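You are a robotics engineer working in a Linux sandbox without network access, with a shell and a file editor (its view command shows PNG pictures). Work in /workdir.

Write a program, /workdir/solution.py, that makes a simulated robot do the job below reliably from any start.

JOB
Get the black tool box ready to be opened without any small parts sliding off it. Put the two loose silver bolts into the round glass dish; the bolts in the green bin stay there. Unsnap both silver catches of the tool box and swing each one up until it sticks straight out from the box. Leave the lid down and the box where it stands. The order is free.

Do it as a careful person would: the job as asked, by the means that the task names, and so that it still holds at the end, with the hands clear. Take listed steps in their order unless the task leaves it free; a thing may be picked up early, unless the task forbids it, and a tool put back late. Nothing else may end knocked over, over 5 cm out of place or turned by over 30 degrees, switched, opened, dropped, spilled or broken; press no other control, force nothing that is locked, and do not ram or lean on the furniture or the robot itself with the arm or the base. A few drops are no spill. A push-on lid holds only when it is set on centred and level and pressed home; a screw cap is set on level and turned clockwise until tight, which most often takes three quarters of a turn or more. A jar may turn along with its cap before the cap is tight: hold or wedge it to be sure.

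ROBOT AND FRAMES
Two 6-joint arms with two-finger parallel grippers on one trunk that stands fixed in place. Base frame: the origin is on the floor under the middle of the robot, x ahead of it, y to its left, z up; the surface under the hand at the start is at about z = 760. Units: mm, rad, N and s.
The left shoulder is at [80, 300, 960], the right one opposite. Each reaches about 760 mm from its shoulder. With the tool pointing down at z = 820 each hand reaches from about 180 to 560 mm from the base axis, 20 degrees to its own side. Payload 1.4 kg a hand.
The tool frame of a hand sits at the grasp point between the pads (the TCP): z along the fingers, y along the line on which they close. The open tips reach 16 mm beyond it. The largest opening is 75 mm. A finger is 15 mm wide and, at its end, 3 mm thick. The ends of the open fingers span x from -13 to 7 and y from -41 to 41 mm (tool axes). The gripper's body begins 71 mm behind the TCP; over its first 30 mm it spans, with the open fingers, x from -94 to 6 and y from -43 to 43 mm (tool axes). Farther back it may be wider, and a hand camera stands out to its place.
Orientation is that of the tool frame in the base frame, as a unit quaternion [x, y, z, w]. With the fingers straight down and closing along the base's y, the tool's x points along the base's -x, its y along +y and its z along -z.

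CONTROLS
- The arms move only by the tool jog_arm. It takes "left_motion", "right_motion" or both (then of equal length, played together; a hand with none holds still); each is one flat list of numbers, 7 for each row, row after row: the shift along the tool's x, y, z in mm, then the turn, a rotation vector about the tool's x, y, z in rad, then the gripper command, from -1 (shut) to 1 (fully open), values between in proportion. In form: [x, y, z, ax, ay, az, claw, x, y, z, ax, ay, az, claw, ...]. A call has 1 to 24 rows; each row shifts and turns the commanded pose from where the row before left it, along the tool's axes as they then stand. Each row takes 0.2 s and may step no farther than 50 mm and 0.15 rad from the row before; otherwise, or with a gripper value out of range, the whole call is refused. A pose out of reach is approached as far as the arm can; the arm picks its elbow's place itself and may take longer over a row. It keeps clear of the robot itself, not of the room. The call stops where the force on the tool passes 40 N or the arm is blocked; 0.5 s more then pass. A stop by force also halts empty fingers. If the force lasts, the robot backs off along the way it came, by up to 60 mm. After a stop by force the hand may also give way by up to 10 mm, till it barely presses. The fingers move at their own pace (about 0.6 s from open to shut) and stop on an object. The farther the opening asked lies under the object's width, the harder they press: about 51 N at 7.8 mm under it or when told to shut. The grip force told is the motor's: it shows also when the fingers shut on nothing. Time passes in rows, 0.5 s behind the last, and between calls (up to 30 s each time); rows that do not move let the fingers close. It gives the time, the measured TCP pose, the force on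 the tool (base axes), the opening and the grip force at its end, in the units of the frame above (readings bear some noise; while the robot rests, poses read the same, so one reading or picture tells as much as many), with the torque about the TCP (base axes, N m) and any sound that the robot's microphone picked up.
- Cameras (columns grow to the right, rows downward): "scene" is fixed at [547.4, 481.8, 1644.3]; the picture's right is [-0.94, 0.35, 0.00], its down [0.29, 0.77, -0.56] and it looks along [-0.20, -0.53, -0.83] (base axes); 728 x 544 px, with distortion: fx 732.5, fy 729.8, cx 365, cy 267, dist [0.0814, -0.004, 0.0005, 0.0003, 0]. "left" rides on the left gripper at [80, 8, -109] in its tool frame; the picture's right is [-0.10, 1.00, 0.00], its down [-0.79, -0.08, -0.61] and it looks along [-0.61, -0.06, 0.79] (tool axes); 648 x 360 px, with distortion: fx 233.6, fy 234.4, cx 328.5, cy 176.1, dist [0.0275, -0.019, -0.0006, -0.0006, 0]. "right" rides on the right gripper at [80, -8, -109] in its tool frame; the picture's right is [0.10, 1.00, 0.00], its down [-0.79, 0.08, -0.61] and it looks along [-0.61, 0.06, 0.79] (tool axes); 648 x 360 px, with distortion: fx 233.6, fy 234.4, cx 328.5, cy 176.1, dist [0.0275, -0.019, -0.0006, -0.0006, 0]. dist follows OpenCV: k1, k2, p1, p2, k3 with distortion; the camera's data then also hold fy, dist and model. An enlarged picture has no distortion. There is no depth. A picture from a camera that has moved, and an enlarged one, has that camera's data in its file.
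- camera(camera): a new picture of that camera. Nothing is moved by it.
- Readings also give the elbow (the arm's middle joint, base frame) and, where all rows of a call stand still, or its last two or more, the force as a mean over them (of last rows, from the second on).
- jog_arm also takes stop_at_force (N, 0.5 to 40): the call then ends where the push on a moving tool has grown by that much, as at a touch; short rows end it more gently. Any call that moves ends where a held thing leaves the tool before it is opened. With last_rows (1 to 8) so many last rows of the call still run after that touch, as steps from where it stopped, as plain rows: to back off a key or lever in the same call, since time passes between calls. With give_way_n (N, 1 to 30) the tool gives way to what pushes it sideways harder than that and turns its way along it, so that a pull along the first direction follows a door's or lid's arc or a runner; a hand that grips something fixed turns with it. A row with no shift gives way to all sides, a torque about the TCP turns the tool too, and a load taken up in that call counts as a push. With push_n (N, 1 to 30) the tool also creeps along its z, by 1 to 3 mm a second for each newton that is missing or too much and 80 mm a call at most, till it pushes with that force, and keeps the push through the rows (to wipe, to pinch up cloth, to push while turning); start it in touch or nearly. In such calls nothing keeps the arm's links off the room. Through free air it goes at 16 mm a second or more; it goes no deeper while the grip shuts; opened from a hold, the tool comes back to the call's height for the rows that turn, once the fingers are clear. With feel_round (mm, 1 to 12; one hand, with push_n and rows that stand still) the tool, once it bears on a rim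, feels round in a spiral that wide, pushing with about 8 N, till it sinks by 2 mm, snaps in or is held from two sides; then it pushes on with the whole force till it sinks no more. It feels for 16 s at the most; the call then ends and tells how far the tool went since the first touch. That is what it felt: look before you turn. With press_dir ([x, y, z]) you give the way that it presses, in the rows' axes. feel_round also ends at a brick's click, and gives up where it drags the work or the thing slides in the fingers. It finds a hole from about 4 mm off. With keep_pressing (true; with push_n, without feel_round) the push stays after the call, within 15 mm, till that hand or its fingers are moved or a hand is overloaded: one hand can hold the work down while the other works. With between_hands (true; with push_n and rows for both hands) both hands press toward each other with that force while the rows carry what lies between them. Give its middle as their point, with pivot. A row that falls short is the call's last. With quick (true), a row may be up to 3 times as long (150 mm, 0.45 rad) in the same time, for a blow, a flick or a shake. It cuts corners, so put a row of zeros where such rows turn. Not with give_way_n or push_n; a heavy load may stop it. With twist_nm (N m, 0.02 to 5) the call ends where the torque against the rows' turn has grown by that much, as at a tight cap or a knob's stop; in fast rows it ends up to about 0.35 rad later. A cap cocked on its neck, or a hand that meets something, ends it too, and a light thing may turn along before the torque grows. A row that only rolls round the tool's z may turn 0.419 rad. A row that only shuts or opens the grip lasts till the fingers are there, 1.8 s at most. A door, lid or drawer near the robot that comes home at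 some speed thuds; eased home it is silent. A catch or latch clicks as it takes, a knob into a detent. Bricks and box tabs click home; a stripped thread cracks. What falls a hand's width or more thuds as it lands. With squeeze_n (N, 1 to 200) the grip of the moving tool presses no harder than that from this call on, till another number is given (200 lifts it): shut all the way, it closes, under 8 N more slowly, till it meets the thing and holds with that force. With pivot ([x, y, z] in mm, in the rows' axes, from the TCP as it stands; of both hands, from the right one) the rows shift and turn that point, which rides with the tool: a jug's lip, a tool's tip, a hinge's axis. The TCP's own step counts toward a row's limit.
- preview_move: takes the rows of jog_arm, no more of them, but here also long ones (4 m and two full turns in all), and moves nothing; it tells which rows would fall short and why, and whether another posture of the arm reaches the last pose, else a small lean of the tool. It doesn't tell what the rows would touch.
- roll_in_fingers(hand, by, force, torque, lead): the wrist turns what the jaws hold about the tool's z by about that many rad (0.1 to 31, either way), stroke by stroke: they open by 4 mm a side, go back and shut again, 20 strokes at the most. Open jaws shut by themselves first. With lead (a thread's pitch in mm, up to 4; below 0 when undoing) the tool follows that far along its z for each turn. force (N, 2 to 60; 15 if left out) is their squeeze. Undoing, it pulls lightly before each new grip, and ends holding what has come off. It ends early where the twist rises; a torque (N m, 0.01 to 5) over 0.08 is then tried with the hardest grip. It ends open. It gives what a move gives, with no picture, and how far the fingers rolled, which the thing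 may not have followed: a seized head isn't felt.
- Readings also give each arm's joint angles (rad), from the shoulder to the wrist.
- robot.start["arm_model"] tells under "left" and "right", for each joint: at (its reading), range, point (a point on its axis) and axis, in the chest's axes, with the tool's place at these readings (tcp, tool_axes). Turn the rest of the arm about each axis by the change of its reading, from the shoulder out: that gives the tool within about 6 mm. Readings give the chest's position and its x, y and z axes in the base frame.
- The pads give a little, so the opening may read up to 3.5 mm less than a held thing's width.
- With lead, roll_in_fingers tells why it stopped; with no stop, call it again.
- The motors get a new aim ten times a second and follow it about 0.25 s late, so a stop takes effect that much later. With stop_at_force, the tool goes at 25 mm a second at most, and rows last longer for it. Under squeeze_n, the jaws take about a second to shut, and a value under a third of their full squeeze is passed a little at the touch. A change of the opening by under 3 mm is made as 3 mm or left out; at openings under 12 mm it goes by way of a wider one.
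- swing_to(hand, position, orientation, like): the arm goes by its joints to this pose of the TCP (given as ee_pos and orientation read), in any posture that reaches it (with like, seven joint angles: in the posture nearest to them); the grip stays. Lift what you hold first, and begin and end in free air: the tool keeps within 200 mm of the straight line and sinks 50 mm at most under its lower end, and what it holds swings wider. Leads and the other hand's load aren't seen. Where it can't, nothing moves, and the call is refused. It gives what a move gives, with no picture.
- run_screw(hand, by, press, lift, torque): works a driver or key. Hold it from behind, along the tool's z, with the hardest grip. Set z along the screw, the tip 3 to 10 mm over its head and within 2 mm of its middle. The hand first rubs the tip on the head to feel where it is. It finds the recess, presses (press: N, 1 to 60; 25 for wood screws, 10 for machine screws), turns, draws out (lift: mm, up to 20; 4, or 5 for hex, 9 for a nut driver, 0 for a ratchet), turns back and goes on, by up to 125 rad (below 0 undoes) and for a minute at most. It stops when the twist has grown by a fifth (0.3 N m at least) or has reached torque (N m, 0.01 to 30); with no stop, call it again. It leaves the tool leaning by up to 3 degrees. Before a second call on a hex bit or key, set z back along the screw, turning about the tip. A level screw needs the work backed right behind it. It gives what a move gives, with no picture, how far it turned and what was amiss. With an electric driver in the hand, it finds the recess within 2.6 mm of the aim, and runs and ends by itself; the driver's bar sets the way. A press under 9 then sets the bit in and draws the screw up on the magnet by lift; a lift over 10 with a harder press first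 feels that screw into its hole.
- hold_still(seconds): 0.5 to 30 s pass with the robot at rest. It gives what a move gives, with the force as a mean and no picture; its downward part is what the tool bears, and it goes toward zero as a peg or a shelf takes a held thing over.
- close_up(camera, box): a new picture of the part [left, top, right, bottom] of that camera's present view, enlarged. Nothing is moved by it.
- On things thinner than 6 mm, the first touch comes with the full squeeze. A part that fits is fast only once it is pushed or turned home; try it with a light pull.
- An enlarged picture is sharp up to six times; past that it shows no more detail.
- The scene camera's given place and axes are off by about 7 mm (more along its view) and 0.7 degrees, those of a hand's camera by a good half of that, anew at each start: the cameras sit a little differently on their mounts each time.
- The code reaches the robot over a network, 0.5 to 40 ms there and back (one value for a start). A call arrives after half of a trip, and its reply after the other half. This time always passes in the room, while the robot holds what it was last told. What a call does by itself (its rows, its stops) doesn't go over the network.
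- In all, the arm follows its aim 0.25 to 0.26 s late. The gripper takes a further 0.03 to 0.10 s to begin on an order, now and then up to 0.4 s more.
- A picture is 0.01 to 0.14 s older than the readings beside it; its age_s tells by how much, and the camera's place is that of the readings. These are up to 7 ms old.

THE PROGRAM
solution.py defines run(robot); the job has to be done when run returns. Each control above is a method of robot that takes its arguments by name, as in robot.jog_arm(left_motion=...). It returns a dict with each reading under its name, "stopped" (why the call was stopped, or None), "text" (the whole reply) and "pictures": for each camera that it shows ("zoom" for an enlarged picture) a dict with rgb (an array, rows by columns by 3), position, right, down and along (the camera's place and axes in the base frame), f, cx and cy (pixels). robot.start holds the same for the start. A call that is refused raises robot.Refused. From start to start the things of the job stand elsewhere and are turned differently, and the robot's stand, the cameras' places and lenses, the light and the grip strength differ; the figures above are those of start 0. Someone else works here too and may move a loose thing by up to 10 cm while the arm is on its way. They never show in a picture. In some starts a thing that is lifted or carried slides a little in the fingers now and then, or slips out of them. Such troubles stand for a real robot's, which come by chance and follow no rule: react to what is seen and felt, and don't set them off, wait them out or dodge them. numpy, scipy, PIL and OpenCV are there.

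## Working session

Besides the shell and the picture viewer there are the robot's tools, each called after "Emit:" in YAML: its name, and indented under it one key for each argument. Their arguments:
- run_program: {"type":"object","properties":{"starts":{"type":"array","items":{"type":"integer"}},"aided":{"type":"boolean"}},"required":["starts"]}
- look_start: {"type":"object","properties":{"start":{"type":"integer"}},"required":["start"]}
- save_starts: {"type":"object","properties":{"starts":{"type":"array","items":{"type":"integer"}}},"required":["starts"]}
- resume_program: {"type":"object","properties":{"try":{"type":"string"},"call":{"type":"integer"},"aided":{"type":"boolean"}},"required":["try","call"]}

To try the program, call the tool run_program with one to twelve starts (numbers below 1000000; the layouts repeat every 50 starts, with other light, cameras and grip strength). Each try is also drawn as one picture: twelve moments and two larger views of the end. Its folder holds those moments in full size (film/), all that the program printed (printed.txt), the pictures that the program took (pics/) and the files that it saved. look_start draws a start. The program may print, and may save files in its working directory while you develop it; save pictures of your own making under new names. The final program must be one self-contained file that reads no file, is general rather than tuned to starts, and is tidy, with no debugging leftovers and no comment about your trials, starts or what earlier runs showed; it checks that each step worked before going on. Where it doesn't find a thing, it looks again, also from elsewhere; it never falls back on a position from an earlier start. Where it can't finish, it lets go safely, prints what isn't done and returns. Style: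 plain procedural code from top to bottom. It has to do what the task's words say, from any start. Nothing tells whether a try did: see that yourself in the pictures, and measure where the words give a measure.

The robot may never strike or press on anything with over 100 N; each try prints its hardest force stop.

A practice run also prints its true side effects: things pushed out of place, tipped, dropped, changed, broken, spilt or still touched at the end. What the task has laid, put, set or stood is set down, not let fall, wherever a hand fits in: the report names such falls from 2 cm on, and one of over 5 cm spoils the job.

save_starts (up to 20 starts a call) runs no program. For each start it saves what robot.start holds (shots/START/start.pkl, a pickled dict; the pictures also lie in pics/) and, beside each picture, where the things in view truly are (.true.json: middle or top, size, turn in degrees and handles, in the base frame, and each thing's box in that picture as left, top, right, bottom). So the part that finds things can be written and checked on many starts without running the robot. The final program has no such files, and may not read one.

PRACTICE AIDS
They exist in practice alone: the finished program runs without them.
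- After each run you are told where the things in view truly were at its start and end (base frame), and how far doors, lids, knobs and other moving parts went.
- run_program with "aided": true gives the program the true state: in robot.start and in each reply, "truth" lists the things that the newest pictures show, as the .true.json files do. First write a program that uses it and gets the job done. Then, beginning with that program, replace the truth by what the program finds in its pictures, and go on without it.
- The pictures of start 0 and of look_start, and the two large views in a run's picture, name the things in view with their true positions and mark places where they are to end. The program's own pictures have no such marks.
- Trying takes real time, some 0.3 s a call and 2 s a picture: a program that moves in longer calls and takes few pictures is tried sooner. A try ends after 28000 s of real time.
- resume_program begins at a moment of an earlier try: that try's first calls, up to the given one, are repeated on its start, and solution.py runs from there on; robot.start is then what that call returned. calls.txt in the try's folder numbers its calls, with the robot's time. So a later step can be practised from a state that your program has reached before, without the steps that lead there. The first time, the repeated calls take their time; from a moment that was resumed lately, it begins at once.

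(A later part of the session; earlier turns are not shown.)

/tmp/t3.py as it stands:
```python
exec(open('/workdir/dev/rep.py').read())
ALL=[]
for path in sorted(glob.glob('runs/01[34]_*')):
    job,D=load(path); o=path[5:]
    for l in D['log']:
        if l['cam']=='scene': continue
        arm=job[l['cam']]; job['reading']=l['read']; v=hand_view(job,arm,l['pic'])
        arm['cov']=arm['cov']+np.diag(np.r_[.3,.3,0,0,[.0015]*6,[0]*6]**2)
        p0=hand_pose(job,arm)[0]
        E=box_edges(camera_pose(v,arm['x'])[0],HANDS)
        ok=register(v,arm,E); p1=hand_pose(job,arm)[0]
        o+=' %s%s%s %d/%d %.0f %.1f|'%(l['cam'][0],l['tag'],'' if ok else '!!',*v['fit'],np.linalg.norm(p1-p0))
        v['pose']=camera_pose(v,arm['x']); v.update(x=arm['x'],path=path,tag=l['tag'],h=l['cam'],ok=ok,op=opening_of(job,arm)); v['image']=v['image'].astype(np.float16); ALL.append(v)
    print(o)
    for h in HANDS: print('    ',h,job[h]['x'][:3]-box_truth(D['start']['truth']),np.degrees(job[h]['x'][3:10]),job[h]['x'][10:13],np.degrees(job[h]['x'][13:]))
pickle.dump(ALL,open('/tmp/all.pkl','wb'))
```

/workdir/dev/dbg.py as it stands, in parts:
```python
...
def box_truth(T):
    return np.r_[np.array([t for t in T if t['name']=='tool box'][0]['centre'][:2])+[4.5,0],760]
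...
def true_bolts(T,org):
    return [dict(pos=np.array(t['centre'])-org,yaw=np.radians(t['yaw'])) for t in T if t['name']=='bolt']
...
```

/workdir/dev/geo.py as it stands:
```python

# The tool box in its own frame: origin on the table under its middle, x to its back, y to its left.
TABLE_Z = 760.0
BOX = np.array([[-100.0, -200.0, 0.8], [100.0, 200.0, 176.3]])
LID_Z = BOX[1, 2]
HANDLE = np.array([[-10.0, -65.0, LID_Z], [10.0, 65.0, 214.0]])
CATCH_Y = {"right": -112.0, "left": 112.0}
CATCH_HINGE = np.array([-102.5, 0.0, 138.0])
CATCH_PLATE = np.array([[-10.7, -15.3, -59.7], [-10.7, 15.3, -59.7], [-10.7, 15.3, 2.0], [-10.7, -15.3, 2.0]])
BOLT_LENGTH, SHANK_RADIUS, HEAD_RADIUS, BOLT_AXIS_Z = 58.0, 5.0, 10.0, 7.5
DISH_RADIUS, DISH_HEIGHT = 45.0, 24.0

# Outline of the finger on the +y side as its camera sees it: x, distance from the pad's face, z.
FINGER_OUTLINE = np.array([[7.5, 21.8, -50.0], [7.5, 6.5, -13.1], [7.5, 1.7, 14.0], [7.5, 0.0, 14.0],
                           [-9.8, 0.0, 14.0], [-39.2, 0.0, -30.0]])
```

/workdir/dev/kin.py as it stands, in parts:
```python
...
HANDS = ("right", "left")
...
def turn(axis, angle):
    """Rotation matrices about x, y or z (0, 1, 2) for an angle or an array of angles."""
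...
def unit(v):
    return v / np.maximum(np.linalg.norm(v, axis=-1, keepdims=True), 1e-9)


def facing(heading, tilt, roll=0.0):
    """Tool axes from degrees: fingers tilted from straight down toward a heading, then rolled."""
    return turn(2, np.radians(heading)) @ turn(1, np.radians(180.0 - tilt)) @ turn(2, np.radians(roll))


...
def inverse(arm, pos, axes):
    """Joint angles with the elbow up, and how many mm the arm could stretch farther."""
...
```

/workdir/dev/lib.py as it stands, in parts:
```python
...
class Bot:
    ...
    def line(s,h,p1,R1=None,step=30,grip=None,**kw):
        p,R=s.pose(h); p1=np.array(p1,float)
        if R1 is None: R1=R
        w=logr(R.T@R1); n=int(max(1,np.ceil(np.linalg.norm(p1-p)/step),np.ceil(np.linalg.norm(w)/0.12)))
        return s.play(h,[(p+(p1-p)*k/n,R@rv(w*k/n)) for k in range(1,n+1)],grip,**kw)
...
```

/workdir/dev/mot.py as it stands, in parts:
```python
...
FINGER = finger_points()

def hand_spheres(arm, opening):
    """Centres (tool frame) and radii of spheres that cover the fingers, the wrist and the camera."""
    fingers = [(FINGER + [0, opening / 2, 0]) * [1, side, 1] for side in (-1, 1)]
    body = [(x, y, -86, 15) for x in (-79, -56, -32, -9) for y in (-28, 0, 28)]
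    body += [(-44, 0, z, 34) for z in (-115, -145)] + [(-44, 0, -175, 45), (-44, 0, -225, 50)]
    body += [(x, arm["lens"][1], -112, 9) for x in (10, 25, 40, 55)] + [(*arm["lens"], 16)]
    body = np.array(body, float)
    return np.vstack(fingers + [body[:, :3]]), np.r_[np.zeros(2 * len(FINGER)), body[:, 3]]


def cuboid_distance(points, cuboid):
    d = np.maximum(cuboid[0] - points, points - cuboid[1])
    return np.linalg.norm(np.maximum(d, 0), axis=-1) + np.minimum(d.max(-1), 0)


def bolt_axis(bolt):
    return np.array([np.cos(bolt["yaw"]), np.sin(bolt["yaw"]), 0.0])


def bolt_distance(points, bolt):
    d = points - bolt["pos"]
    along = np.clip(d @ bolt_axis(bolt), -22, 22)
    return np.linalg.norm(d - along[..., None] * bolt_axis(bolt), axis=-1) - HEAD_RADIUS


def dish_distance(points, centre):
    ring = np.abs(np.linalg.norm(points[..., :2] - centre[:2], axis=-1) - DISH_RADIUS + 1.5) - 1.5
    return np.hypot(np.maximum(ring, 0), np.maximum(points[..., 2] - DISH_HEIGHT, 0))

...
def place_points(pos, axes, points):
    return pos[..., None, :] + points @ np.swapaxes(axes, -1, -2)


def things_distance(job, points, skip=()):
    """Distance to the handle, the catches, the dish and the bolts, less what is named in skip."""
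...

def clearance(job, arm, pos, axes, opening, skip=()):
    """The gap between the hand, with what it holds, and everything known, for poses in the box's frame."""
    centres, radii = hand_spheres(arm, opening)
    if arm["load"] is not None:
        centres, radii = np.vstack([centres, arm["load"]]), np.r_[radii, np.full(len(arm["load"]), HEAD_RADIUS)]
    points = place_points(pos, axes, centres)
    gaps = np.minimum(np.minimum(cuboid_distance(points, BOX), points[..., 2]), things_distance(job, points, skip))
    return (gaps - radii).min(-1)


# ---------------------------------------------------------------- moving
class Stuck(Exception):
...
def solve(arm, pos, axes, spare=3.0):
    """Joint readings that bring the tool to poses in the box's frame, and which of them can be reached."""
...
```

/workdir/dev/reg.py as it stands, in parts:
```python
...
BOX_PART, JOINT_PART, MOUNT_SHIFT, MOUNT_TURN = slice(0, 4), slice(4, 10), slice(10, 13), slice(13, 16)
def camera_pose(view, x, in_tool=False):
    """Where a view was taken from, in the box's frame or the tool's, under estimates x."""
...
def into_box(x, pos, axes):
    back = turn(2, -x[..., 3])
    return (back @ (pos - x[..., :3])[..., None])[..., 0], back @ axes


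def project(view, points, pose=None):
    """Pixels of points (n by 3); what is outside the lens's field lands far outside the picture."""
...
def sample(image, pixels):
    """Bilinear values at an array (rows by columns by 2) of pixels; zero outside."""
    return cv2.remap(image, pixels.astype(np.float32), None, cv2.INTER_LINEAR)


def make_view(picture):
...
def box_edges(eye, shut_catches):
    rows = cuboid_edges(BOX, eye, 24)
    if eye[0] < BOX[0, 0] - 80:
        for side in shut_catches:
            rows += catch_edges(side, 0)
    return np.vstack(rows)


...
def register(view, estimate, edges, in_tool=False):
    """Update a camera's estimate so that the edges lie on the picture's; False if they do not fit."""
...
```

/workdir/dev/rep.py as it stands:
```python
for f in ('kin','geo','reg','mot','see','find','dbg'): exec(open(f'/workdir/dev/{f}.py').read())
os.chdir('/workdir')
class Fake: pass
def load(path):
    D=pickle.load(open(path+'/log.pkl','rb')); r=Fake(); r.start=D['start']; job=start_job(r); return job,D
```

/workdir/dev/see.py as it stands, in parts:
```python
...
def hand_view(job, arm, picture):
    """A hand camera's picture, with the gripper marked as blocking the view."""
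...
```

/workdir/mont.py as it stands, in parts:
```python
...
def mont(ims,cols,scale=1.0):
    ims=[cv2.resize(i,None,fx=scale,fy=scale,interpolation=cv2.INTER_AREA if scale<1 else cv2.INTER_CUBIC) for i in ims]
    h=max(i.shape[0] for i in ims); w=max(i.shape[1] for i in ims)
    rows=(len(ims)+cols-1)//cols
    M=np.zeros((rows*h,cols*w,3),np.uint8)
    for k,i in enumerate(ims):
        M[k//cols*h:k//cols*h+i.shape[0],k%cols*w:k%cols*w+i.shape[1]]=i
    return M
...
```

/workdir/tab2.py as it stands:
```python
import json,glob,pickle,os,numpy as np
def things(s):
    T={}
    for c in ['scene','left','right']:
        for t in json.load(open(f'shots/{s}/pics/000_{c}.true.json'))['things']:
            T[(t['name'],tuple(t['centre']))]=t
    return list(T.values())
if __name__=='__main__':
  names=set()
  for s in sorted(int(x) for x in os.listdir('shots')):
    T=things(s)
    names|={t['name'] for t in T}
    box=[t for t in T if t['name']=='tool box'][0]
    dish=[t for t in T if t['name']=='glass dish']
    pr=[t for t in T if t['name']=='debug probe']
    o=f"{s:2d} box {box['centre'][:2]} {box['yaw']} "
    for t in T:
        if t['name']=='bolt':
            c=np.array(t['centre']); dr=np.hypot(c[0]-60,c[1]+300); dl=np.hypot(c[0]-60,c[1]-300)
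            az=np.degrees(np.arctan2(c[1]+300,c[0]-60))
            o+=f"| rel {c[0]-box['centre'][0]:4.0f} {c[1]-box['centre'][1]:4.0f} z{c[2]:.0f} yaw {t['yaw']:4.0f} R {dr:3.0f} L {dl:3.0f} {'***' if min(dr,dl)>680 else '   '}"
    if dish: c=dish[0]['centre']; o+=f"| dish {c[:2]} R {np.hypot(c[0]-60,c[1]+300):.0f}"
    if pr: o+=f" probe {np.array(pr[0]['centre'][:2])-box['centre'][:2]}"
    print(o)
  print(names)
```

```bash
cd /workdir; python3 tab2.py; cat mont.py; cat shots/0/pics/000_scene.true.json | python3 -c "
import json,sys
for t in json.load(sys.stdin)['things']: print(t)"
```

```text
 0 box [575.0, 100.0] -90.0 | rel  -23 -117 z945 yaw   89 R 568 L 585    | rel   45  -47 z945 yaw -141 R 662 L 612    | dish [486.0, -244.0] R 430 probe [ 103. -354.]
 1 box [625.0, 100.0] -90.0 | rel  -48  -32 z945 yaw -124 R 635 L 567    | rel   48 -185 z945 yaw  164 R 650 L 724    | dish [536.0, -321.0] R 476 probe [ 103. -354.]
 2 box [675.0, 50.0] -90.0 | rel  -74 -100 z945 yaw  124 R 596 L 644    | rel  -12 -103 z945 yaw -122 R 652 L 699    | dish [569.0, -349.0] R 511 probe [ 103. -354.]
 3 box [675.0, 0.0] -90.0 | rel   61   -3 z945 yaw  -58 R 738 L 741 ***| rel  -63   12 z945 yaw  -96 R 634 L 623    | dish [688.0, -425.0] R 640 probe [ 103. -354.]
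 4 box [575.0, 0.0] -90.0 | rel   62 -166 z945 yaw   42 R 592 L 742    | rel   26  -80 z945 yaw  -85 R 584 L 661    | dish [494.0, -378.0] R 441 probe [ 103. -354.]
 5 box [675.0, 100.0] -90.0 | rel   63 -124 z945 yaw -139 R 732 L 751 ***| rel  -17 -100 z945 yaw  -66 R 669 L 669    | dish [625.0, -170.0] R 580 probe [ 103. -354.]
 6 box [575.0, 0.0] -90.0 | rel    8 -105 z945 yaw  157 R 558 L 661    | rel  -62   -6 z945 yaw  130 R 540 L 547    | dish [543.0, -337.0] R 484 probe [ 103. -354.]
 7 box [625.0, 0.0] -90.0 | rel   48 -107 z945 yaw  -11 R 643 L 736    | rel  -74 -172 z943 yaw    3 R 507 L 681    | dish [599.0, -345.0] R 541
 8 box [625.0, 50.0] -90.0 | rel   55  -89 z945 yaw   -7 R 673 L 707    | rel  -51 -165 z945 yaw -145 R 546 L 661    | dish [667.0, -260.0] R 608 probe [ 103. -354.]
 9 box [575.0, 0.0] -90.0 | rel   36 -168 z945 yaw  -59 R 567 L 723    | rel   57  -69 z945 yaw  173 R 617 L 681    | dish [533.0, -423.0] R 489 probe [ 103. -354.]
10 box [625.0, 50.0] -90.0 | rel  -44  -32 z945 yaw   -7 R 610 L 592    | rel  -27 -142 z945 yaw -105 R 577 L 666    | dish [666.0, -315.0] R 606 probe [ 103. -354.]
11 box [625.0, 50.0] -90.0 | rel  -21  -30 z945 yaw  -98 R 631 L 612    | rel   -9 -103 z945 yaw  136 R 608 L 659    | dish [651.0, -253.0] R 593 probe [ 103. -354.]
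12 box [625.0, 100.0] -90.0 | rel   42 -163 z945 yaw  135 R 652 L 707    | rel  -79 -148 z945 yaw  105 R 547 L 598    | dish [575.0, -247.0] R 518 probe [ 103. -354.]
13 box [625.0, 100.0] -90.0 | rel   -7 -174 z945 yaw  -77 R 602 L 672    | rel  -50  -71 z945 yaw   73 R 611 L 582    | dish [603.0, -246.0] R 546 probe [ 103. -354.]
14 box [675.0, 50.0] -90.0 | rel   16 -176 z945 yaw -129 R 655 L 761    | rel  -39  -93 z945 yaw   59 R 631 L 670    | dish [556.0, -246.0] R 499 probe [ 103. -354.]
15 box [575.0, 50.0] -90.0 | rel    6 -160 z945 yaw   24 R 555 L 663    | rel  -66 -165 z945 yaw   81 R 486 L 611    | dish [579.0, -285.0] R 519 probe [ 103. -354.]
16 box [675.0, 50.0] -90.0 | rel   27 -104 z945 yaw   61 R 688 L 733 ***| rel  -79 -176 z945 yaw  -96 R 564 L 685    | dish [592.0, -381.0] R 538
17 box [575.0, 100.0] -90.0 | rel   20 -120 z945 yaw  112 R 604 L 623    | rel  -81  -70 z945 yaw  -96 R 545 L 511    | dish [451.0, -268.0] R 392 probe [ 103. -354.]
18 box [575.0, 50.0] -90.0 | rel  -38  -51 z945 yaw   71 R 563 L 564    | rel   25 -156 z945 yaw  127 R 574 L 676    | dish [526.0, -346.0] R 468 probe [ 103. -354.]
19 box [625.0, 100.0] -90.0 | rel   73  -69 z945 yaw  138 R 719 L 692 ***| rel  -44 -109 z945 yaw  -66 R 597 L 606    | dish [630.0, -269.0] R 571 probe [ 103. -354.]
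20 box [625.0, 0.0] -90.0 | rel    0 -111 z945 yaw   12 R 596 L 699    | rel  -66  -89 z945 yaw  -84 R 542 L 633    | dish [569.0, -397.0] R 518
21 box [575.0, 0.0] -90.0 | rel    6 -157 z945 yaw  -20 R 540 L 693    | rel  -37  -21 z945 yaw -112 R 553 L 576    | dish [608.0, -316.0] R 548 probe [ 103. -354.]
22 box [675.0, 100.0] -90.0 | rel   82  -87 z945 yaw   31 R 764 L 754 ***| rel  -55 -171 z945 yaw   62 R 605 L 672    | dish [592.0, -250.0] R 534 probe [ 103. -354.]
23 box [625.0, 50.0] -90.0 | rel  -11  -99 z945 yaw  -78 R 608 L 655    | rel  -68 -171 z945 yaw  145 R 528 L 651    | dish [605.0, -297.0] R 545 probe [ 103. -354.]
24 box [575.0, 100.0] -90.0 | rel   63  -33 z945 yaw  -51 R 685 L 623    | rel  -53  -41 z945 yaw -136 R 585 L 521    | dish [490.0, -286.0] R 430 probe [ 103. -354.]
25 box [575.0, 0.0] -90.0 | rel  -12  -98 z945 yaw   40 R 542 L 641    | rel   56  -33 z945 yaw   59 R 630 L 661    | dish [570.0, -424.0] R 525 probe [ 103. -354.]
26 box [675.0, 100.0] -90.0 | rel   64 -122 z945 yaw  131 R 734 L 751 ***| rel  -65  -77 z945 yaw -151 R 638 L 616    | dish [559.0, -239.0] R 503 probe [ 103. -354.]
27 box [575.0, 50.0] -90.0 | rel  -35  -34 z945 yaw -109 R 575 L 558    | rel  -52 -160 z945 yaw -177 R 500 L 618    | dish [612.0, -346.0] R 554 probe [ 103. -354.]
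28 box [625.0, 50.0] -90.0 | rel   93 -105 z945 yaw   80 R 702 L 748 ***| rel  -43 -159 z945 yaw   47 R 556 L 663    | dish [589.0, -382.0] R 535 probe [ 103. -354.]
29 box [625.0, 50.0] -90.0 | rel   67  -83 z945 yaw  100 R 686 L 714 ***| rel  -47  -73 z945 yaw -134 R 587 L 610    | dish [576.0, -279.0] R 516 probe [ 103. -354.]
30 box [625.0, 0.0] -90.0 | rel   29 -104 z945 yaw -133 R 626 L 718    | rel  -51  -98 z945 yaw   62 R 552 L 650    | dish [632.0, -346.0] R 574 probe [ 103. -354.]
31 box [625.0, 50.0] -90.0 | rel  -72 -182 z945 yaw -153 R 521 L 655    | rel  -60  -34 z945 yaw  -90 R 596 L 579    | dish [605.0, -382.0] R 551 probe [ 103. -354.]
32 box [625.0, 100.0] -90.0 | rel   68  -82 z945 yaw   46 R 708 L 693 ***| rel  -48  -72 z945 yaw  168 R 612 L 584    | dish [535.0, -218.0] R 482 probe [ 103. -354.]
33 box [575.0, 0.0] -90.0 | rel   21 -139 z945 yaw   76 R 560 L 693    | rel  -68  -15 z945 yaw  -46 R 530 L 547    | dish [580.0, -392.0] R 528 probe [ 103. -354.]
34 box [675.0, 50.0] -90.0 | rel   55  -81 z945 yaw   -9 R 722 L 747 ***| rel  -15 -142 z945 yaw  -68 R 635 L 717    | dish [576.0, -279.0] R 516 probe [ 103. -354.]
35 box [575.0, 100.0] -90.0 | rel    1  -87 z945 yaw  158 R 604 L 590    | rel  -62  -56 z945 yaw   98 R 569 L 520    | dish [494.0, -246.0] R 437 probe [ 103. -354.]
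36 box [625.0, 100.0] -90.0 | rel  -78  -64 z945 yaw  104 R 592 L 554    | rel  -27 -125 z945 yaw  -95 R 604 L 629    | dish [626.0, -255.0] R 568 probe [ 103. -354.]
37 box [625.0, 0.0] -90.0 | rel   71  -32 z945 yaw  171 R 690 L 717 ***| rel  -42  -52 z945 yaw  -41 R 579 L 630    | dish [575.0, -397.0] R 524 probe [ 103. -354.]
38 box [675.0, 50.0] -90.0 | rel   26 -167 z945 yaw  141 R 667 L 765    | rel  -36  -87 z945 yaw   75 R 636 L 670    | dish [561.0, -257.0] R 503
39 box [575.0, 50.0] -90.0 | rel   75 -152 z945 yaw   99 R 622 L 714    | rel  -68  -78 z945 yaw  -31 R 523 L 554    | dish [498.0, -293.0] R 438 probe [ 103. -354.]
{'right tool box catch', 'purple debug wire', 'small logic chip', 'purple wire', 'bolt', 'cream debug wire', 'debug probe', 'glass dish', 'tool box', 'pink jumper wire', 'orange jumper wire', 'blue debug wire', 'flux brush', 'red power plug', 'green debug wire', 'left tool box catch', 'tool box lid', 'USB dock', 'long white jumper wire'}
import pickle,sys,cv2,numpy as np
def mont(ims,cols,scale=1.0):
    ims=[cv2.resize(i,None,fx=scale,fy=scale,interpolation=cv2.INTER_AREA if scale<1 else cv2.INTER_CUBIC) for i in ims]
    h=max(i.shape[0] for i in ims); w=max(i.shape[1] for i in ims)
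    rows=(len(ims)+cols-1)//cols
    M=np.zeros((rows*h,cols*w,3),np.uint8)
    for k,i in enumerate(ims):
        M[k//cols*h:k//cols*h+i.shape[0],k%cols*w:k%cols*w+i.shape[1]]=i
    return M
if __name__=='__main__':
    cam=sys.argv[1]; ss=[int(x) for x in sys.argv[4:]]
    ims=[]
    for s in ss:
        d=pickle.load(open(f'shots/{s}/start.pkl','rb'))
        im=d['pictures'][cam]['rgb'][...,::-1].copy()
        cv2.putText(im,str(s),(5,25),0,1,(0,255,255),2)
        ims.append(im)
    cv2.imwrite('/tmp/m.png',mont(ims,int(sys.argv[2]),float(sys.argv[3])))
{'name': 'bolt', 'centre': [552.0, -17.0, 945.0], 'size': [58.0, 20.0, 17.0], 'yaw': 89.0, 'tilt': 0, 'foot_top_z': [936.0, 953.0], 'box': [198, 254, 222, 301]}
{'name': 'glass dish', 'centre': [486.0, -244.0, 772.0], 'size': [90.0, 88.0, 24.0], 'yaw': 27.0, 'tilt': 0, 'foot_top_z': [760.0, 784.0], 'box': [208, 185, 269, 230]}
{'name': 'bolt', 'centre': [620.0, 53.0, 945.0], 'size': [58.0, 20.0, 17.0], 'yaw': -141.0, 'tilt': 0, 'foot_top_z': [936.0, 953.0], 'box': [139, 325, 184, 372]}
{'name': 'right tool box catch', 'centre': [469.0, -12.0, 870.0], 'handles': [[468.0, -12.0, 842.0]], 'moves': 'turns', 'axis': [0.0, 1.0, 0.0], 'pivot': [477.0, -12.0, 898.0], 'now': -0.0, 'shut_open': [0.0, 100.0], 'box': [276, 273, 295, 318]}
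{'name': 'left tool box catch', 'centre': [469.0, 212.0, 870.0], 'handles': [[468.0, 212.0, 842.0]], 'moves': 'turns', 'axis': [0.0, 1.0, 0.0], 'pivot': [477.0, 212.0, 898.0], 'now': -0.0, 'shut_open': [0.0, 100.0], 'box': [334, 437, 353, 483]}
{'name': 'debug probe', 'centre': [678.0, -254.0, 764.0], 'size': [54.0, 16.0, 8.0], 'yaw': -90.0, 'tilt': 0, 'foot_top_z': [760.0, 768.0], 'box': [103, 228, 118, 253]}
{'name': 'tool box lid', 'centre': [579.0, 100.0, 925.0], 'handles': [[472.0, 100.0, 886.0]], 'moves': 'turns', 'axis': [0.0, 1.0, 0.0], 'pivot': [682.0, 100.0, 881.0], 'now': -0.0, 'shut_open': [0.0, 105.0], 'box': [86, 214, 364, 550]}
{'name': 'tool box', 'centre': [575.0, 100.0, 820.0], 'size': [400.0, 209.0, 120.0], 'yaw': -90.0, 'tilt': 0, 'foot_top_z': [760.0, 880.0], 'box': [283, 296, 363, 547]}
{'name': 'cream debug wire', 'centre': [736.0, -169.0, 782.0], 'corners': [[812.0, -130.0, 822.0], [812.0, -127.0, 822.0], [676.0, -203.0, 762.0], [674.0, -227.0, 764.0]], 'top_z': 822.0, 'box': [16, 298, 96, 311]}
{'name': 'green debug wire', 'centre': [740.0, -172.0, 785.0], 'corners': [[804.0, -130.0, 822.0], [804.0, -127.0, 822.0], [681.0, -215.0, 763.0], [682.0, -227.0, 764.0]], 'top_z': 822.0, 'box': [16, 288, 94, 312]}
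{'name': 'blue debug wire', 'centre': [739.0, -170.0, 780.0], 'corners': [[807.0, -130.0, 822.0], [807.0, -127.0, 822.0], [679.0, -212.0, 763.0], [679.0, -227.0, 764.0]], 'top_z': 822.0, 'box': [17, 296, 96, 313]}
{'name': 'purple debug wire', 'centre': [742.0, -172.0, 778.0], 'corners': [[810.0, -130.0, 822.0], [809.0, -127.0, 822.0], [677.0, -212.0, 763.0], [677.0, -227.0, 764.0]], 'top_z': 822.0, 'box': [32, 293, 95, 309]}
{'name': 'red power plug', 'centre': [780.0, -345.0, 764.0], 'size': [7.0, 7.0, 30.0], 'yaw': -90.0, 'tilt': 90, 'foot_top_z': [760.0, 767.0], 'box': [27, 208, 34, 226]}
{'name': 'flux brush', 'centre': [669.0, -560.0, 766.0], 'size': [150.0, 14.0, 19.0], 'yaw': -90.0, 'tilt': 90, 'foot_top_z': [758.0, 775.0], 'box': [74, 73, 100, 136]}
{'name': 'orange jumper wire', 'centre': [759.0, -99.0, 849.0], 'corners': [[803.0, -104.0, 849.0], [777.0, -77.0, 868.0], [729.0, -94.0, 840.0], [751.0, -117.0, 842.0]], 'top_z': 868.0, 'box': [13, 303, 72, 327]}
{'name': 'pink jumper wire', 'centre': [779.0, -73.0, 859.0], 'corners': [[818.0, -55.0, 901.0], [818.0, -55.0, 901.0], [757.0, -93.0, 812.0], [757.0, -94.0, 815.0]], 'top_z': 907.0, 'box': [-15, 328, 57, 347]}
```

View /workdir/start0/pics/000_scene.png

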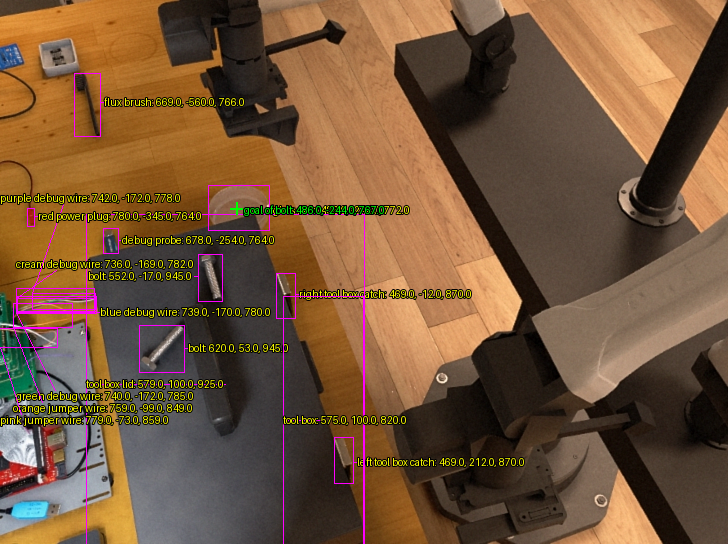

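```bash
cd /workdir; cat > /tmp/t7.py <<'E'
exec(open('/workdir/dev/rep.py').read())
for path in sorted(glob.glob('runs/01[34]_*'))[:6]:
    job,D=load(path)
    print(path,[(t['centre'],t['size'],t['tilt'],t['foot_top_z']) for t in D['log'][-1]['truth'] if t['name']=='bolt'])
    o=[]
    for l in D['log']:
        if l['cam']=='scene': continue
        arm=job[l['cam']]; job['reading']=l['read']; v=hand_view(job,arm,l['pic'])
        o.append(np.linalg.norm(camera_pose(v,np.zeros(16),True)[0]-arm['lens']))
    print(np.array(o))
print(np.degrees(job['right']['limits']),job['right']['root'])
E
python3 /tmp/t7.py; ls runs/014_start7; head -c 1500 runs/014_start7/calls.txt
```

```text
runs/013_start0 [([552.0, -17.0, 945.0], [58.0, 20.0, 17.0], 0, [936.0, 953.0]), ([620.0, 53.0, 945.0], [58.0, 20.0, 17.0], 0, [936.0, 953.0])]
[1.34 0.6  0.44 1.43 1.39 0.75 0.82 0.78]
runs/013_start22 [([757.0, 13.0, 945.0], [58.0, 20.0, 17.0], 0, [936.0, 953.0]), ([620.0, -71.0, 945.0], [58.0, 20.0, 17.0], 0, [936.0, 953.0])]
[1.01 0.78 0.89 0.84 0.64 0.64 0.35 0.36 0.39 0.51 0.3  0.3  0.52]
runs/014_start104 [([637.0, -166.0, 945.0], [58.0, 20.0, 17.0], 0, [936.0, 953.0]), ([601.0, -80.0, 945.0], [58.0, 20.0, 17.0], 0, [936.0, 953.0])]
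[0.94 0.67 0.74 0.71 0.95 1.   0.48 0.57 0.28 0.21 0.79 1.   0.67]
runs/014_start109 [([611.0, -168.0, 945.0], [58.0, 20.0, 17.0], 0, [936.0, 953.0]), ([632.0, -69.0, 945.0], [58.0, 20.0, 17.0], 0, [936.0, 953.0])]
[0.83 0.77 0.33 0.84 0.78 0.75 0.41 0.5  0.77 0.38 0.85 0.24 0.11]
runs/014_start118 [([537.0, -1.0, 945.0], [58.0, 20.0, 17.0], 0, [936.0, 953.0]), ([600.0, -106.0, 945.0], [58.0, 20.0, 17.0], 0, [936.0, 953.0])]
[0.96 0.78 0.79 0.81 0.98 1.26 0.21 0.24 0.29 0.44 0.66 0.46 0.3 ]
runs/014_start12 [([667.0, -63.0, 945.0], [58.0, 20.0, 17.0], 0, [936.0, 953.0]), ([546.0, -48.0, 945.0], [58.0, 20.0, 17.0], 0, [936.0, 953.0])]
[1.93 1.26 0.6  0.63 0.97 1.14 0.66 0.31 0.61 0.19 0.55 0.55 0.93]
[[-148.  173.]
 [ -88.  118.]
 [   2.  175.]
 [ -88.   88.]
 [   2.  178.]
 [-118.  118.]] [  60.2 -300.1  960. ]
calls.txt
film
film.png
log.pkl
pics
printed.txt
solution.py
1 2.9 s jog_arm
2 3.0 s camera
3 5.2 s jog_arm
4 5.3 s camera
5 6.7 s jog_arm
6 6.8 s camera
7 8.5 s jog_arm
8 8.6 s camera
9 10.9 s jog_arm
10 10.9 s camera
11 15.0 s jog_arm
12 15.0 s camera
13 17.9 s jog_arm
14 20.3 s jog_arm
15 20.4 s camera
16 22.6 s jog_arm
17 22.7 s camera
18 24.1 s jog_arm
19 24.1 s camera
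20 26.2 s jog_arm
21 26.2 s camera
22 28.8 s jog_arm
23 28.8 s camera
24 31.0 s jog_arm
25 31.1 s camera
26 36.1 s jog_arm
27 36.2 s camera
28 39.0 s jog_arm
29 39.1 s camera
30 39.2 s close_up
```

```bash
cd /workdir; sed -i 's/BOLT_AXIS_Z = 58.0, 5.0, 10.0, 7.5/BOLT_AXIS_Z = 58.0, 5.0, 10.0, 8.5/; s/HANDLE = .*/HANDLE = np.array([[-10.5, -69.0, LID_Z], [10.5, 69.0, 214.0]])/' dev/geo.py
python3 - <<'E'
import re
s=open('/workdir/dev/mot.py').read()
s=s.replace('''def bolt_distance(points, bolt):
    d = points - bolt["pos"]
    along = np.clip(d @ bolt_axis(bolt), -22, 22)
    return np.linalg.norm(d - along[..., None] * bolt_axis(bolt), axis=-1) - HEAD_RADIUS
''','''def bolt_distance(points, bolt):
    """Distance to a bolt, whose axis points from its head to its tail."""
    d = points - bolt["pos"]
    along = d @ bolt_axis(bolt)
    across = np.sqrt(np.maximum((d * d).sum(-1) - along ** 2, 0))
    shank = np.hypot(np.maximum(np.abs(along) - BOLT_LENGTH / 2, 0), across) - SHANK_RADIUS
    head = np.hypot(np.maximum(np.abs(along + 25.5) - 3.5, 0), np.maximum(across - HEAD_RADIUS, 0))
    return np.minimum(shank, head)
''')
a=s.index('def hand_spheres'); b=s.index('def cuboid_distance')
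s=s[:a]+'''def hand_spheres(arm, opening):
    """Centres (tool frame) and radii of spheres that cover the fingers, the wrist and the camera."""
    fingers = [(FINGER + [0, opening / 2, 0]) * [1, side, 1] for side in (-1, 1)]
    body = [(x, y, -86, 15) for x in (-79, -56, -32, -9) for y in (-28, 0, 28)]
    body += [(-44, 0, z, 34) for z in (-115, -145)] + [(-44, 0, -175, 45), (-44, 0, -225, 50)]
    body += [(x, arm["lens"][1], -112, 9) for x in (10, 25, 40, 55)] + [(*arm["lens"], 16)]
    body = np.array(body, float)
    return np.vstack(fingers + [body[:, :3]]), np.r_[np.zeros(2 * len(FINGER)), body[:, 3]]


'''+s[b:]
a=s.index('def clearance'); b=s.index('# ---------------------------------------------------------------- moving')
s=s[:a]+'''def clearance(job, arm, pos, axes, opening, skip=(), tips_down=False):
    """The gap between the hand, with what it holds, and everything known, for poses in the box's frame."""
    centres, radii = hand_spheres(arm, opening)
    if arm["load"] is not None:
        centres, radii = np.vstack([centres, arm["load"][:, :3]]), np.r_[radii, arm["load"][:, 3]]
    points = place_points(pos, axes, centres)
    ground = np.minimum(cuboid_distance(points, BOX), points[..., 2])
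    if tips_down:
        ground[..., centres[:, 2] > -35] = np.inf
    return (np.minimum(ground, things_distance(job, points, skip)) - radii).min(-1)


'''+s[b:]
open('/workdir/dev/mot.py','w').write(s)
E
cat > dev/plan.py <<'E'


# ---------------------------------------------------------------- choosing poses
def best_choice(cost_of, low, high):
    """The numbers between low and high with the least cost, by ever narrower random trials."""
    rng = np.random.default_rng(2)
    low, high = np.array(low, float), np.array(high, float)
    trials = rng.uniform(low, high, (40000, len(low)))
    for spread, keep in ((0.06, 60), (0.03, 30), (0.015, 10), (0.007, 1)):
        costs = cost_of(trials)
        best = trials[np.argsort(costs)[:keep]]
        trials = np.repeat(best, 3000 // keep, 0) + rng.normal(0, spread, (3000, len(low))) * (high - low)
        trials = np.vstack([best, np.clip(trials, low, high)])
    return best[0], costs.min()


def short_of(value, wanted, scale):
    return (np.maximum(wanted - value, 0) / scale) ** 2


def bearing_of(arm, point):
    root = into_box(arm["x"], arm["root"], np.eye(3))[0]
    return np.degrees(np.arctan2(point[1] - root[1], point[0] - root[0]))


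def reach_cost(arm, pos, axes):
    """A cost for poses near the end of the arm's reach or of a joint's range; very high beyond."""
    yaw = turn(2, arm["x"][3])
    true, stretch = inverse(arm, pos @ yaw.T + arm["x"][:3], yaw @ axes)
    room = np.minimum(true - arm["limits"][:, 0], arm["limits"][:, 1] - true) - np.abs(arm["x"][JOINT_PART])
    cost = short_of(stretch, 10, 5) + short_of(room, 0.2, 0.15).sum(-1)
    return cost + short_of(stretch, 1.5, 0.1) + short_of(room, 0.06, 0.005).sum(-1)


def pinch_pose(bolt, axes, along, opening):
    """TCP for taking a bolt at a place along it, with the lower fingertip on the surface under it."""
    close = axes[..., 1] * np.where(axes[..., 2:, 1] < 0, -1, 1)
    slope, sideways = close[..., 2], unit(close * [1, 1, 0])
    down = unit(close * slope[..., None] - [0, 0, 1])
    corner = 0.5 + 6.5 * np.clip(4 * (down * axes[..., 0]).sum(-1), -1, 1)
    tip = axes[..., 0] * corner[..., None] + axes[..., 2] * 16
    tips = np.array([(x, y, 16) for x in (-6, 7) for y in (-1, 1)])
    height, shut = (-(axes[..., 2, :] @ (tips * [1, width / 2 + 3, 1]).T).min(-1) for width in (opening, 2 * SHANK_RADIUS))
    # With a sloping pinch, the lower finger goes a little past the bolt's place to be sure to get under it.
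    past = (BOLT_AXIS_Z - shut - tip[..., 2]) * slope / np.sqrt(1.001 - slope ** 2) + 3 * slope
    pos = bolt["pos"] + np.multiply.outer(along, bolt_axis(bolt)) + sideways * past[..., None] - tip
    pos[..., 2] = bolt["pos"][2] - BOLT_AXIS_Z + height
    return pos


def plan_pinch(job, arm, bolt, opening):
    """Tool axes, the place along the bolt and the cost of the best way to take it."""
    bearing = bearing_of(arm, bolt["pos"])

    def cost_of(trials):
        heading, tilt, roll, along = trials.T
        axes = facing(bearing + heading * np.interp(tilt, (0, 40), (3, 1)), tilt, roll)
        slope = np.degrees(np.arcsin(np.abs(axes[:, 2, 1])))
        skew = np.degrees(np.arcsin(np.abs(unit(axes[:, :, 1] * [1, 1, 0]) @ bolt_axis(bolt))))
        wide, shut = (pinch_pose(bolt, axes, along, width) for width in (opening, 2 * SHANK_RADIUS))
        cost = (slope / 25) ** 2 + (skew / 22) ** 2 + ((along + 2) / 14) ** 2 + (tilt / 80) ** 2
        cost += short_of(-slope, -52, 2) + short_of(-skew, -45, 4) + reach_cost(arm, wide, axes)
        k = np.argsort(cost)[:500]
        gap = np.minimum(clearance(job, arm, wide[k], axes[k], opening, [bolt], tips_down=True),
                         clearance(job, arm, shut[k], axes[k], 2 * SHANK_RADIUS, [bolt], tips_down=True))
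        fingers = place_points(wide[k], axes[k], hand_spheres(arm, opening)[0])
        total = cost + 1e4
        total[k] = cost[k] + short_of(gap, 9, 3) + short_of(gap, 2, 0.5) + short_of(bolt_distance(fingers, bolt).min(-1), 8, 3)
        return total

    (heading, tilt, roll, along), cost = best_choice(cost_of, (-45, 0, -118, -12), (45, 72, 118, 24))
    return facing(bearing + heading * np.interp(tilt, (0, 40), (3, 1)), tilt, roll), along, cost
E
sed -i "s/'find','dbg'/'find','plan','dbg'/" dev/rep.py
cat > /tmp/t8.py <<'E'
exec(open('/workdir/dev/rep.py').read())
from tab2 import things
job,D=load('runs/014_start7')
for s in range(40):
    T=things(s); org=box_truth(T); job['bolts']=true_bolts(T,org)
    for h in HANDS: job[h]['x'][:]=0; job[h]['x'][:3]=org
    for b in job['bolts']:
        o=''; t=time.time()
        for h in HANDS:
            arm=job[h]; axes,along,cost=plan_pinch(job,arm,b,34)
            slope=np.degrees(np.arcsin(abs(axes[2,1]))); skew=np.degrees(np.arcsin(abs(unit(axes[:,1]*[1,1,0])@bolt_axis(b))))
            p=pinch_pose(b,axes,along,34); q,ok=solve(arm,p,axes,0)
            o+=' %s c%.1f tilt%.0f slope%.0f skew%.0f s%.0f J5 %.0f J6 %.0f gap%.0f|'%(h[0],cost,np.degrees(np.arccos(-axes[2,2])),slope,skew,along,np.degrees(q[4])-90,np.degrees(q[5]),clearance(job,arm,p,axes,34,[b],True))
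            if h=='right': c0=cost
            if cost<3: break
        if c0>1.5: print(s,b['pos'][:2].round(),o)
print(time.time()-t)
E
python3 /tmp/t8.py
```

```text
0 [ 40. -47.]  r c203.5 tilt54 slope6 skew3 s-6 J5 -14 J6 -3 gap-5| l c148.8 tilt37 slope28 skew2 s-1 J5 -9 J6 -62 gap-4|
3 [56. -3.]  r c457.1 tilt67 slope53 skew45 s3 J5 -1 J6 59 gap-8| l c420.0 tilt66 slope35 skew9 s-12 J5 6 J6 42 gap-8|
5 [ -22. -100.]  r c3.7 tilt63 slope29 skew26 s-3 J5 -45 J6 -64 gap21| l c1.4 tilt53 slope17 skew12 s2 J5 12 J6 30 gap8|
8 [ 50. -89.]  r c1.5 tilt52 slope18 skew4 s-5 J5 10 J6 31 gap7|
11 [-26. -30.]  r c177.8 tilt56 slope7 skew3 s10 J5 -42 J6 -46 gap-4| l c199.9 tilt54 slope9 skew19 s9 J5 40 J6 49 gap-5|
12 [  38. -163.]  r c1.6 tilt53 slope25 skew10 s-1 J5 32 J6 60 gap12|
19 [ 68. -69.]  r c6.4 tilt61 slope47 skew17 s0 J5 15 J6 65 gap16| l c91.8 tilt57 slope14 skew5 s3 J5 4 J6 20 gap-1|
22 [ 78. -87.]  r c13.0 tilt72 slope41 skew24 s-12 J5 -15 J6 -49 gap9| l c471.2 tilt61 slope53 skew5 s-11 J5 -5 J6 111 gap-8|
24 [ 58. -33.]  r c10.3 tilt50 slope49 skew6 s6 J5 -4 J6 78 gap4| l c3.6 tilt47 slope1 skew4 s2 J5 23 J6 21 gap4|
25 [ 52. -33.]  r c97.5 tilt51 slope6 skew6 s-3 J5 -30 J6 -20 gap-3| l c45.2 tilt52 slope40 skew11 s6 J5 33 J6 86 gap-1|
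26 [  60. -122.]  r c9.0 tilt63 slope52 skew10 s10 J5 21 J6 73 gap14| l c12.9 tilt68 slope48 skew5 s12 J5 -0 J6 53 gap4|
28 [  88. -105.]  r c1.9 tilt72 slope23 skew10 s-3 J5 -48 J6 -45 gap13|
29 [ 62. -83.]  r c2.8 tilt69 slope27 skew21 s-2 J5 -50 J6 -56 gap14|
32 [ 64. -82.]  r c45.6 tilt66 slope9 skew12 s-7 J5 -30 J6 -25 gap-1| l c52.2 tilt61 slope39 skew6 s-8 J5 -38 J6 -72 gap-1|
34 [ 50. -81.]  r c322.2 tilt62 slope31 skew3 s-12 J5 8 J6 41 gap-1| l c630.8 tilt71 slope44 skew31 s-10 J5 -11 J6 44 gap-2|
34 [ -20. -142.]  r c2.5 tilt51 slope31 skew13 s-1 J5 38 J6 80 gap30|
35 [ -4. -87.]  r c18.7 tilt39 slope21 skew2 s-8 J5 14 J6 53 gap1| l c126.2 tilt44 slope4 skew9 s-5 J5 -16 J6 -12 gap-3|
37 [ 66. -32.]  r c140.8 tilt56 slope19 skew4 s6 J5 14 J6 33 gap-2| l c1447.8 tilt62 slope21 skew0 s6 J5 -6 J6 -27 gap-12|
38 [  22. -167.]  r c1.6 tilt54 slope21 skew14 s1 J5 23 J6 44 gap13|
39 [  70. -152.]  r c1.7 tilt50 slope24 skew13 s-2 J5 -37 J6 -72 gap33|
0.5165355205535889
```

```bash
cd /workdir; python3 /tmp/t3.py > /tmp/t3.out; cat > /tmp/t9.py <<'E'
exec(open('/workdir/dev/rep.py').read())
ALL=pickle.load(open('/tmp/all.pkl','rb'))
ims=[]
for v in ALL:
    if v['tag'] in 'BC' and v['ok'] and v['path'] in('runs/014_start7','runs/014_start104','runs/014_start118'):
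        v['image']=v['image'].astype(np.float32)
        # front elevation at x=-10, 4 px/mm
        y,z=np.meshgrid(np.arange(90,-90,-.33),np.arange(230,165,-.33))
        G=np.stack([np.full_like(y,-10),y,z],-1)
        u=project(v,G.reshape(-1,3)).reshape(*y.shape,2)
        im=sample(v['image'],u); im=np.clip((im-40)*2,0,255).astype(np.uint8)[...,::-1].copy()
        for yy in(-69,69): cv2.line(im,(int((90-yy)/.33),0),(int((90-yy)/.33),30),(0,255,0))
        for zz in(214,176.3): cv2.line(im,(0,int((230-zz)/.33)),(40,int((230-zz)/.33)),(0,255,0))
        cv2.putText(im,v['h'][0]+v['tag']+str(v['pose'][0].round()),(50,12),0,.4,(0,255,255))
        ims.append(im)
cv2.imwrite('/tmp/m.png',mont(ims[:10],2,1))
E
python3 /tmp/t9.py
```

```text
(no output)
```

View /tmp/m.png

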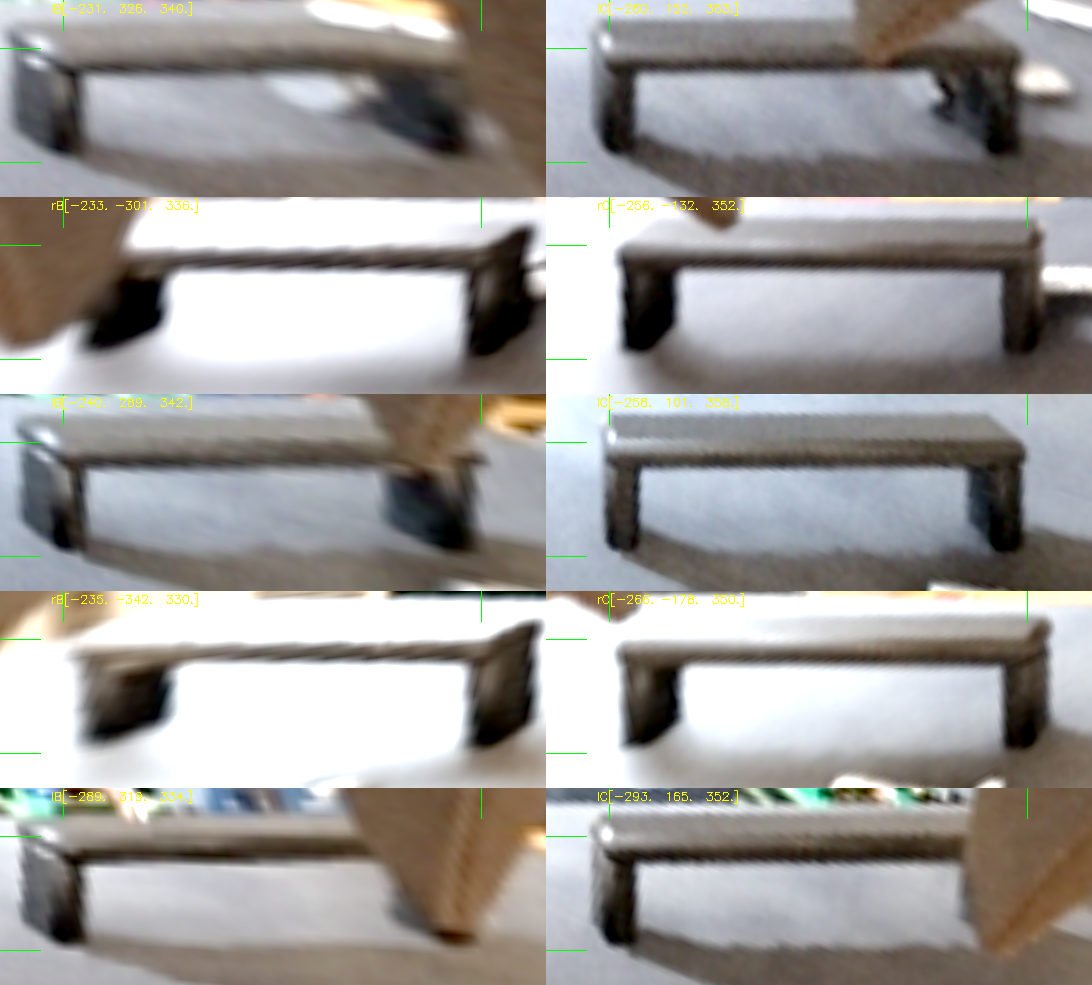

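```bash
cd /workdir; cat > /tmp/t9.py <<'E'
exec(open('/workdir/dev/rep.py').read())
ims=[]; Z=[]
for path in sorted(glob.glob('runs/01[34]_*')):
    job,D=load(path); l=D['log'][-1]; v=make_view(l['pic']); est=job['scene']
    ok=register(v,est,box_edges(camera_pose(v,est['x'])[0],HANDS)); v['pose']=camera_pose(v,est['x'])
    v['TB']=true_bolts(l['truth'],box_truth(D['start']['truth'])); v['path']=path; Z.append(v)
pickle.dump(Z,open('/tmp/zooms.pkl','wb'))
for v in Z[:8]:
    x,y=np.meshgrid(np.arange(-25,25,.4),np.arange(-100,100,.4))
    G=np.stack([x,y,np.full_like(y,214)],-1)
    im=sample(v['image'],project(v,G.reshape(-1,3)).reshape(*y.shape,2)); im=np.clip((im-60)*2,0,255).astype(np.uint8)[...,::-1].copy()
    for xx in(-10,10): 
        for yy in(-67,67): cv2.drawMarker(im,(int((xx+25)/.4),int((yy+100)/.4)),(0,255,0),0,8)
    cv2.putText(im,str(v['pose'][0][0].round()),(5,12),0,.4,(0,255,255))
    ims.append(im)
cv2.imwrite('/tmp/m.png',mont(ims,8,1))
E
python3 /tmp/t9.py
```

```text
(no output)
```

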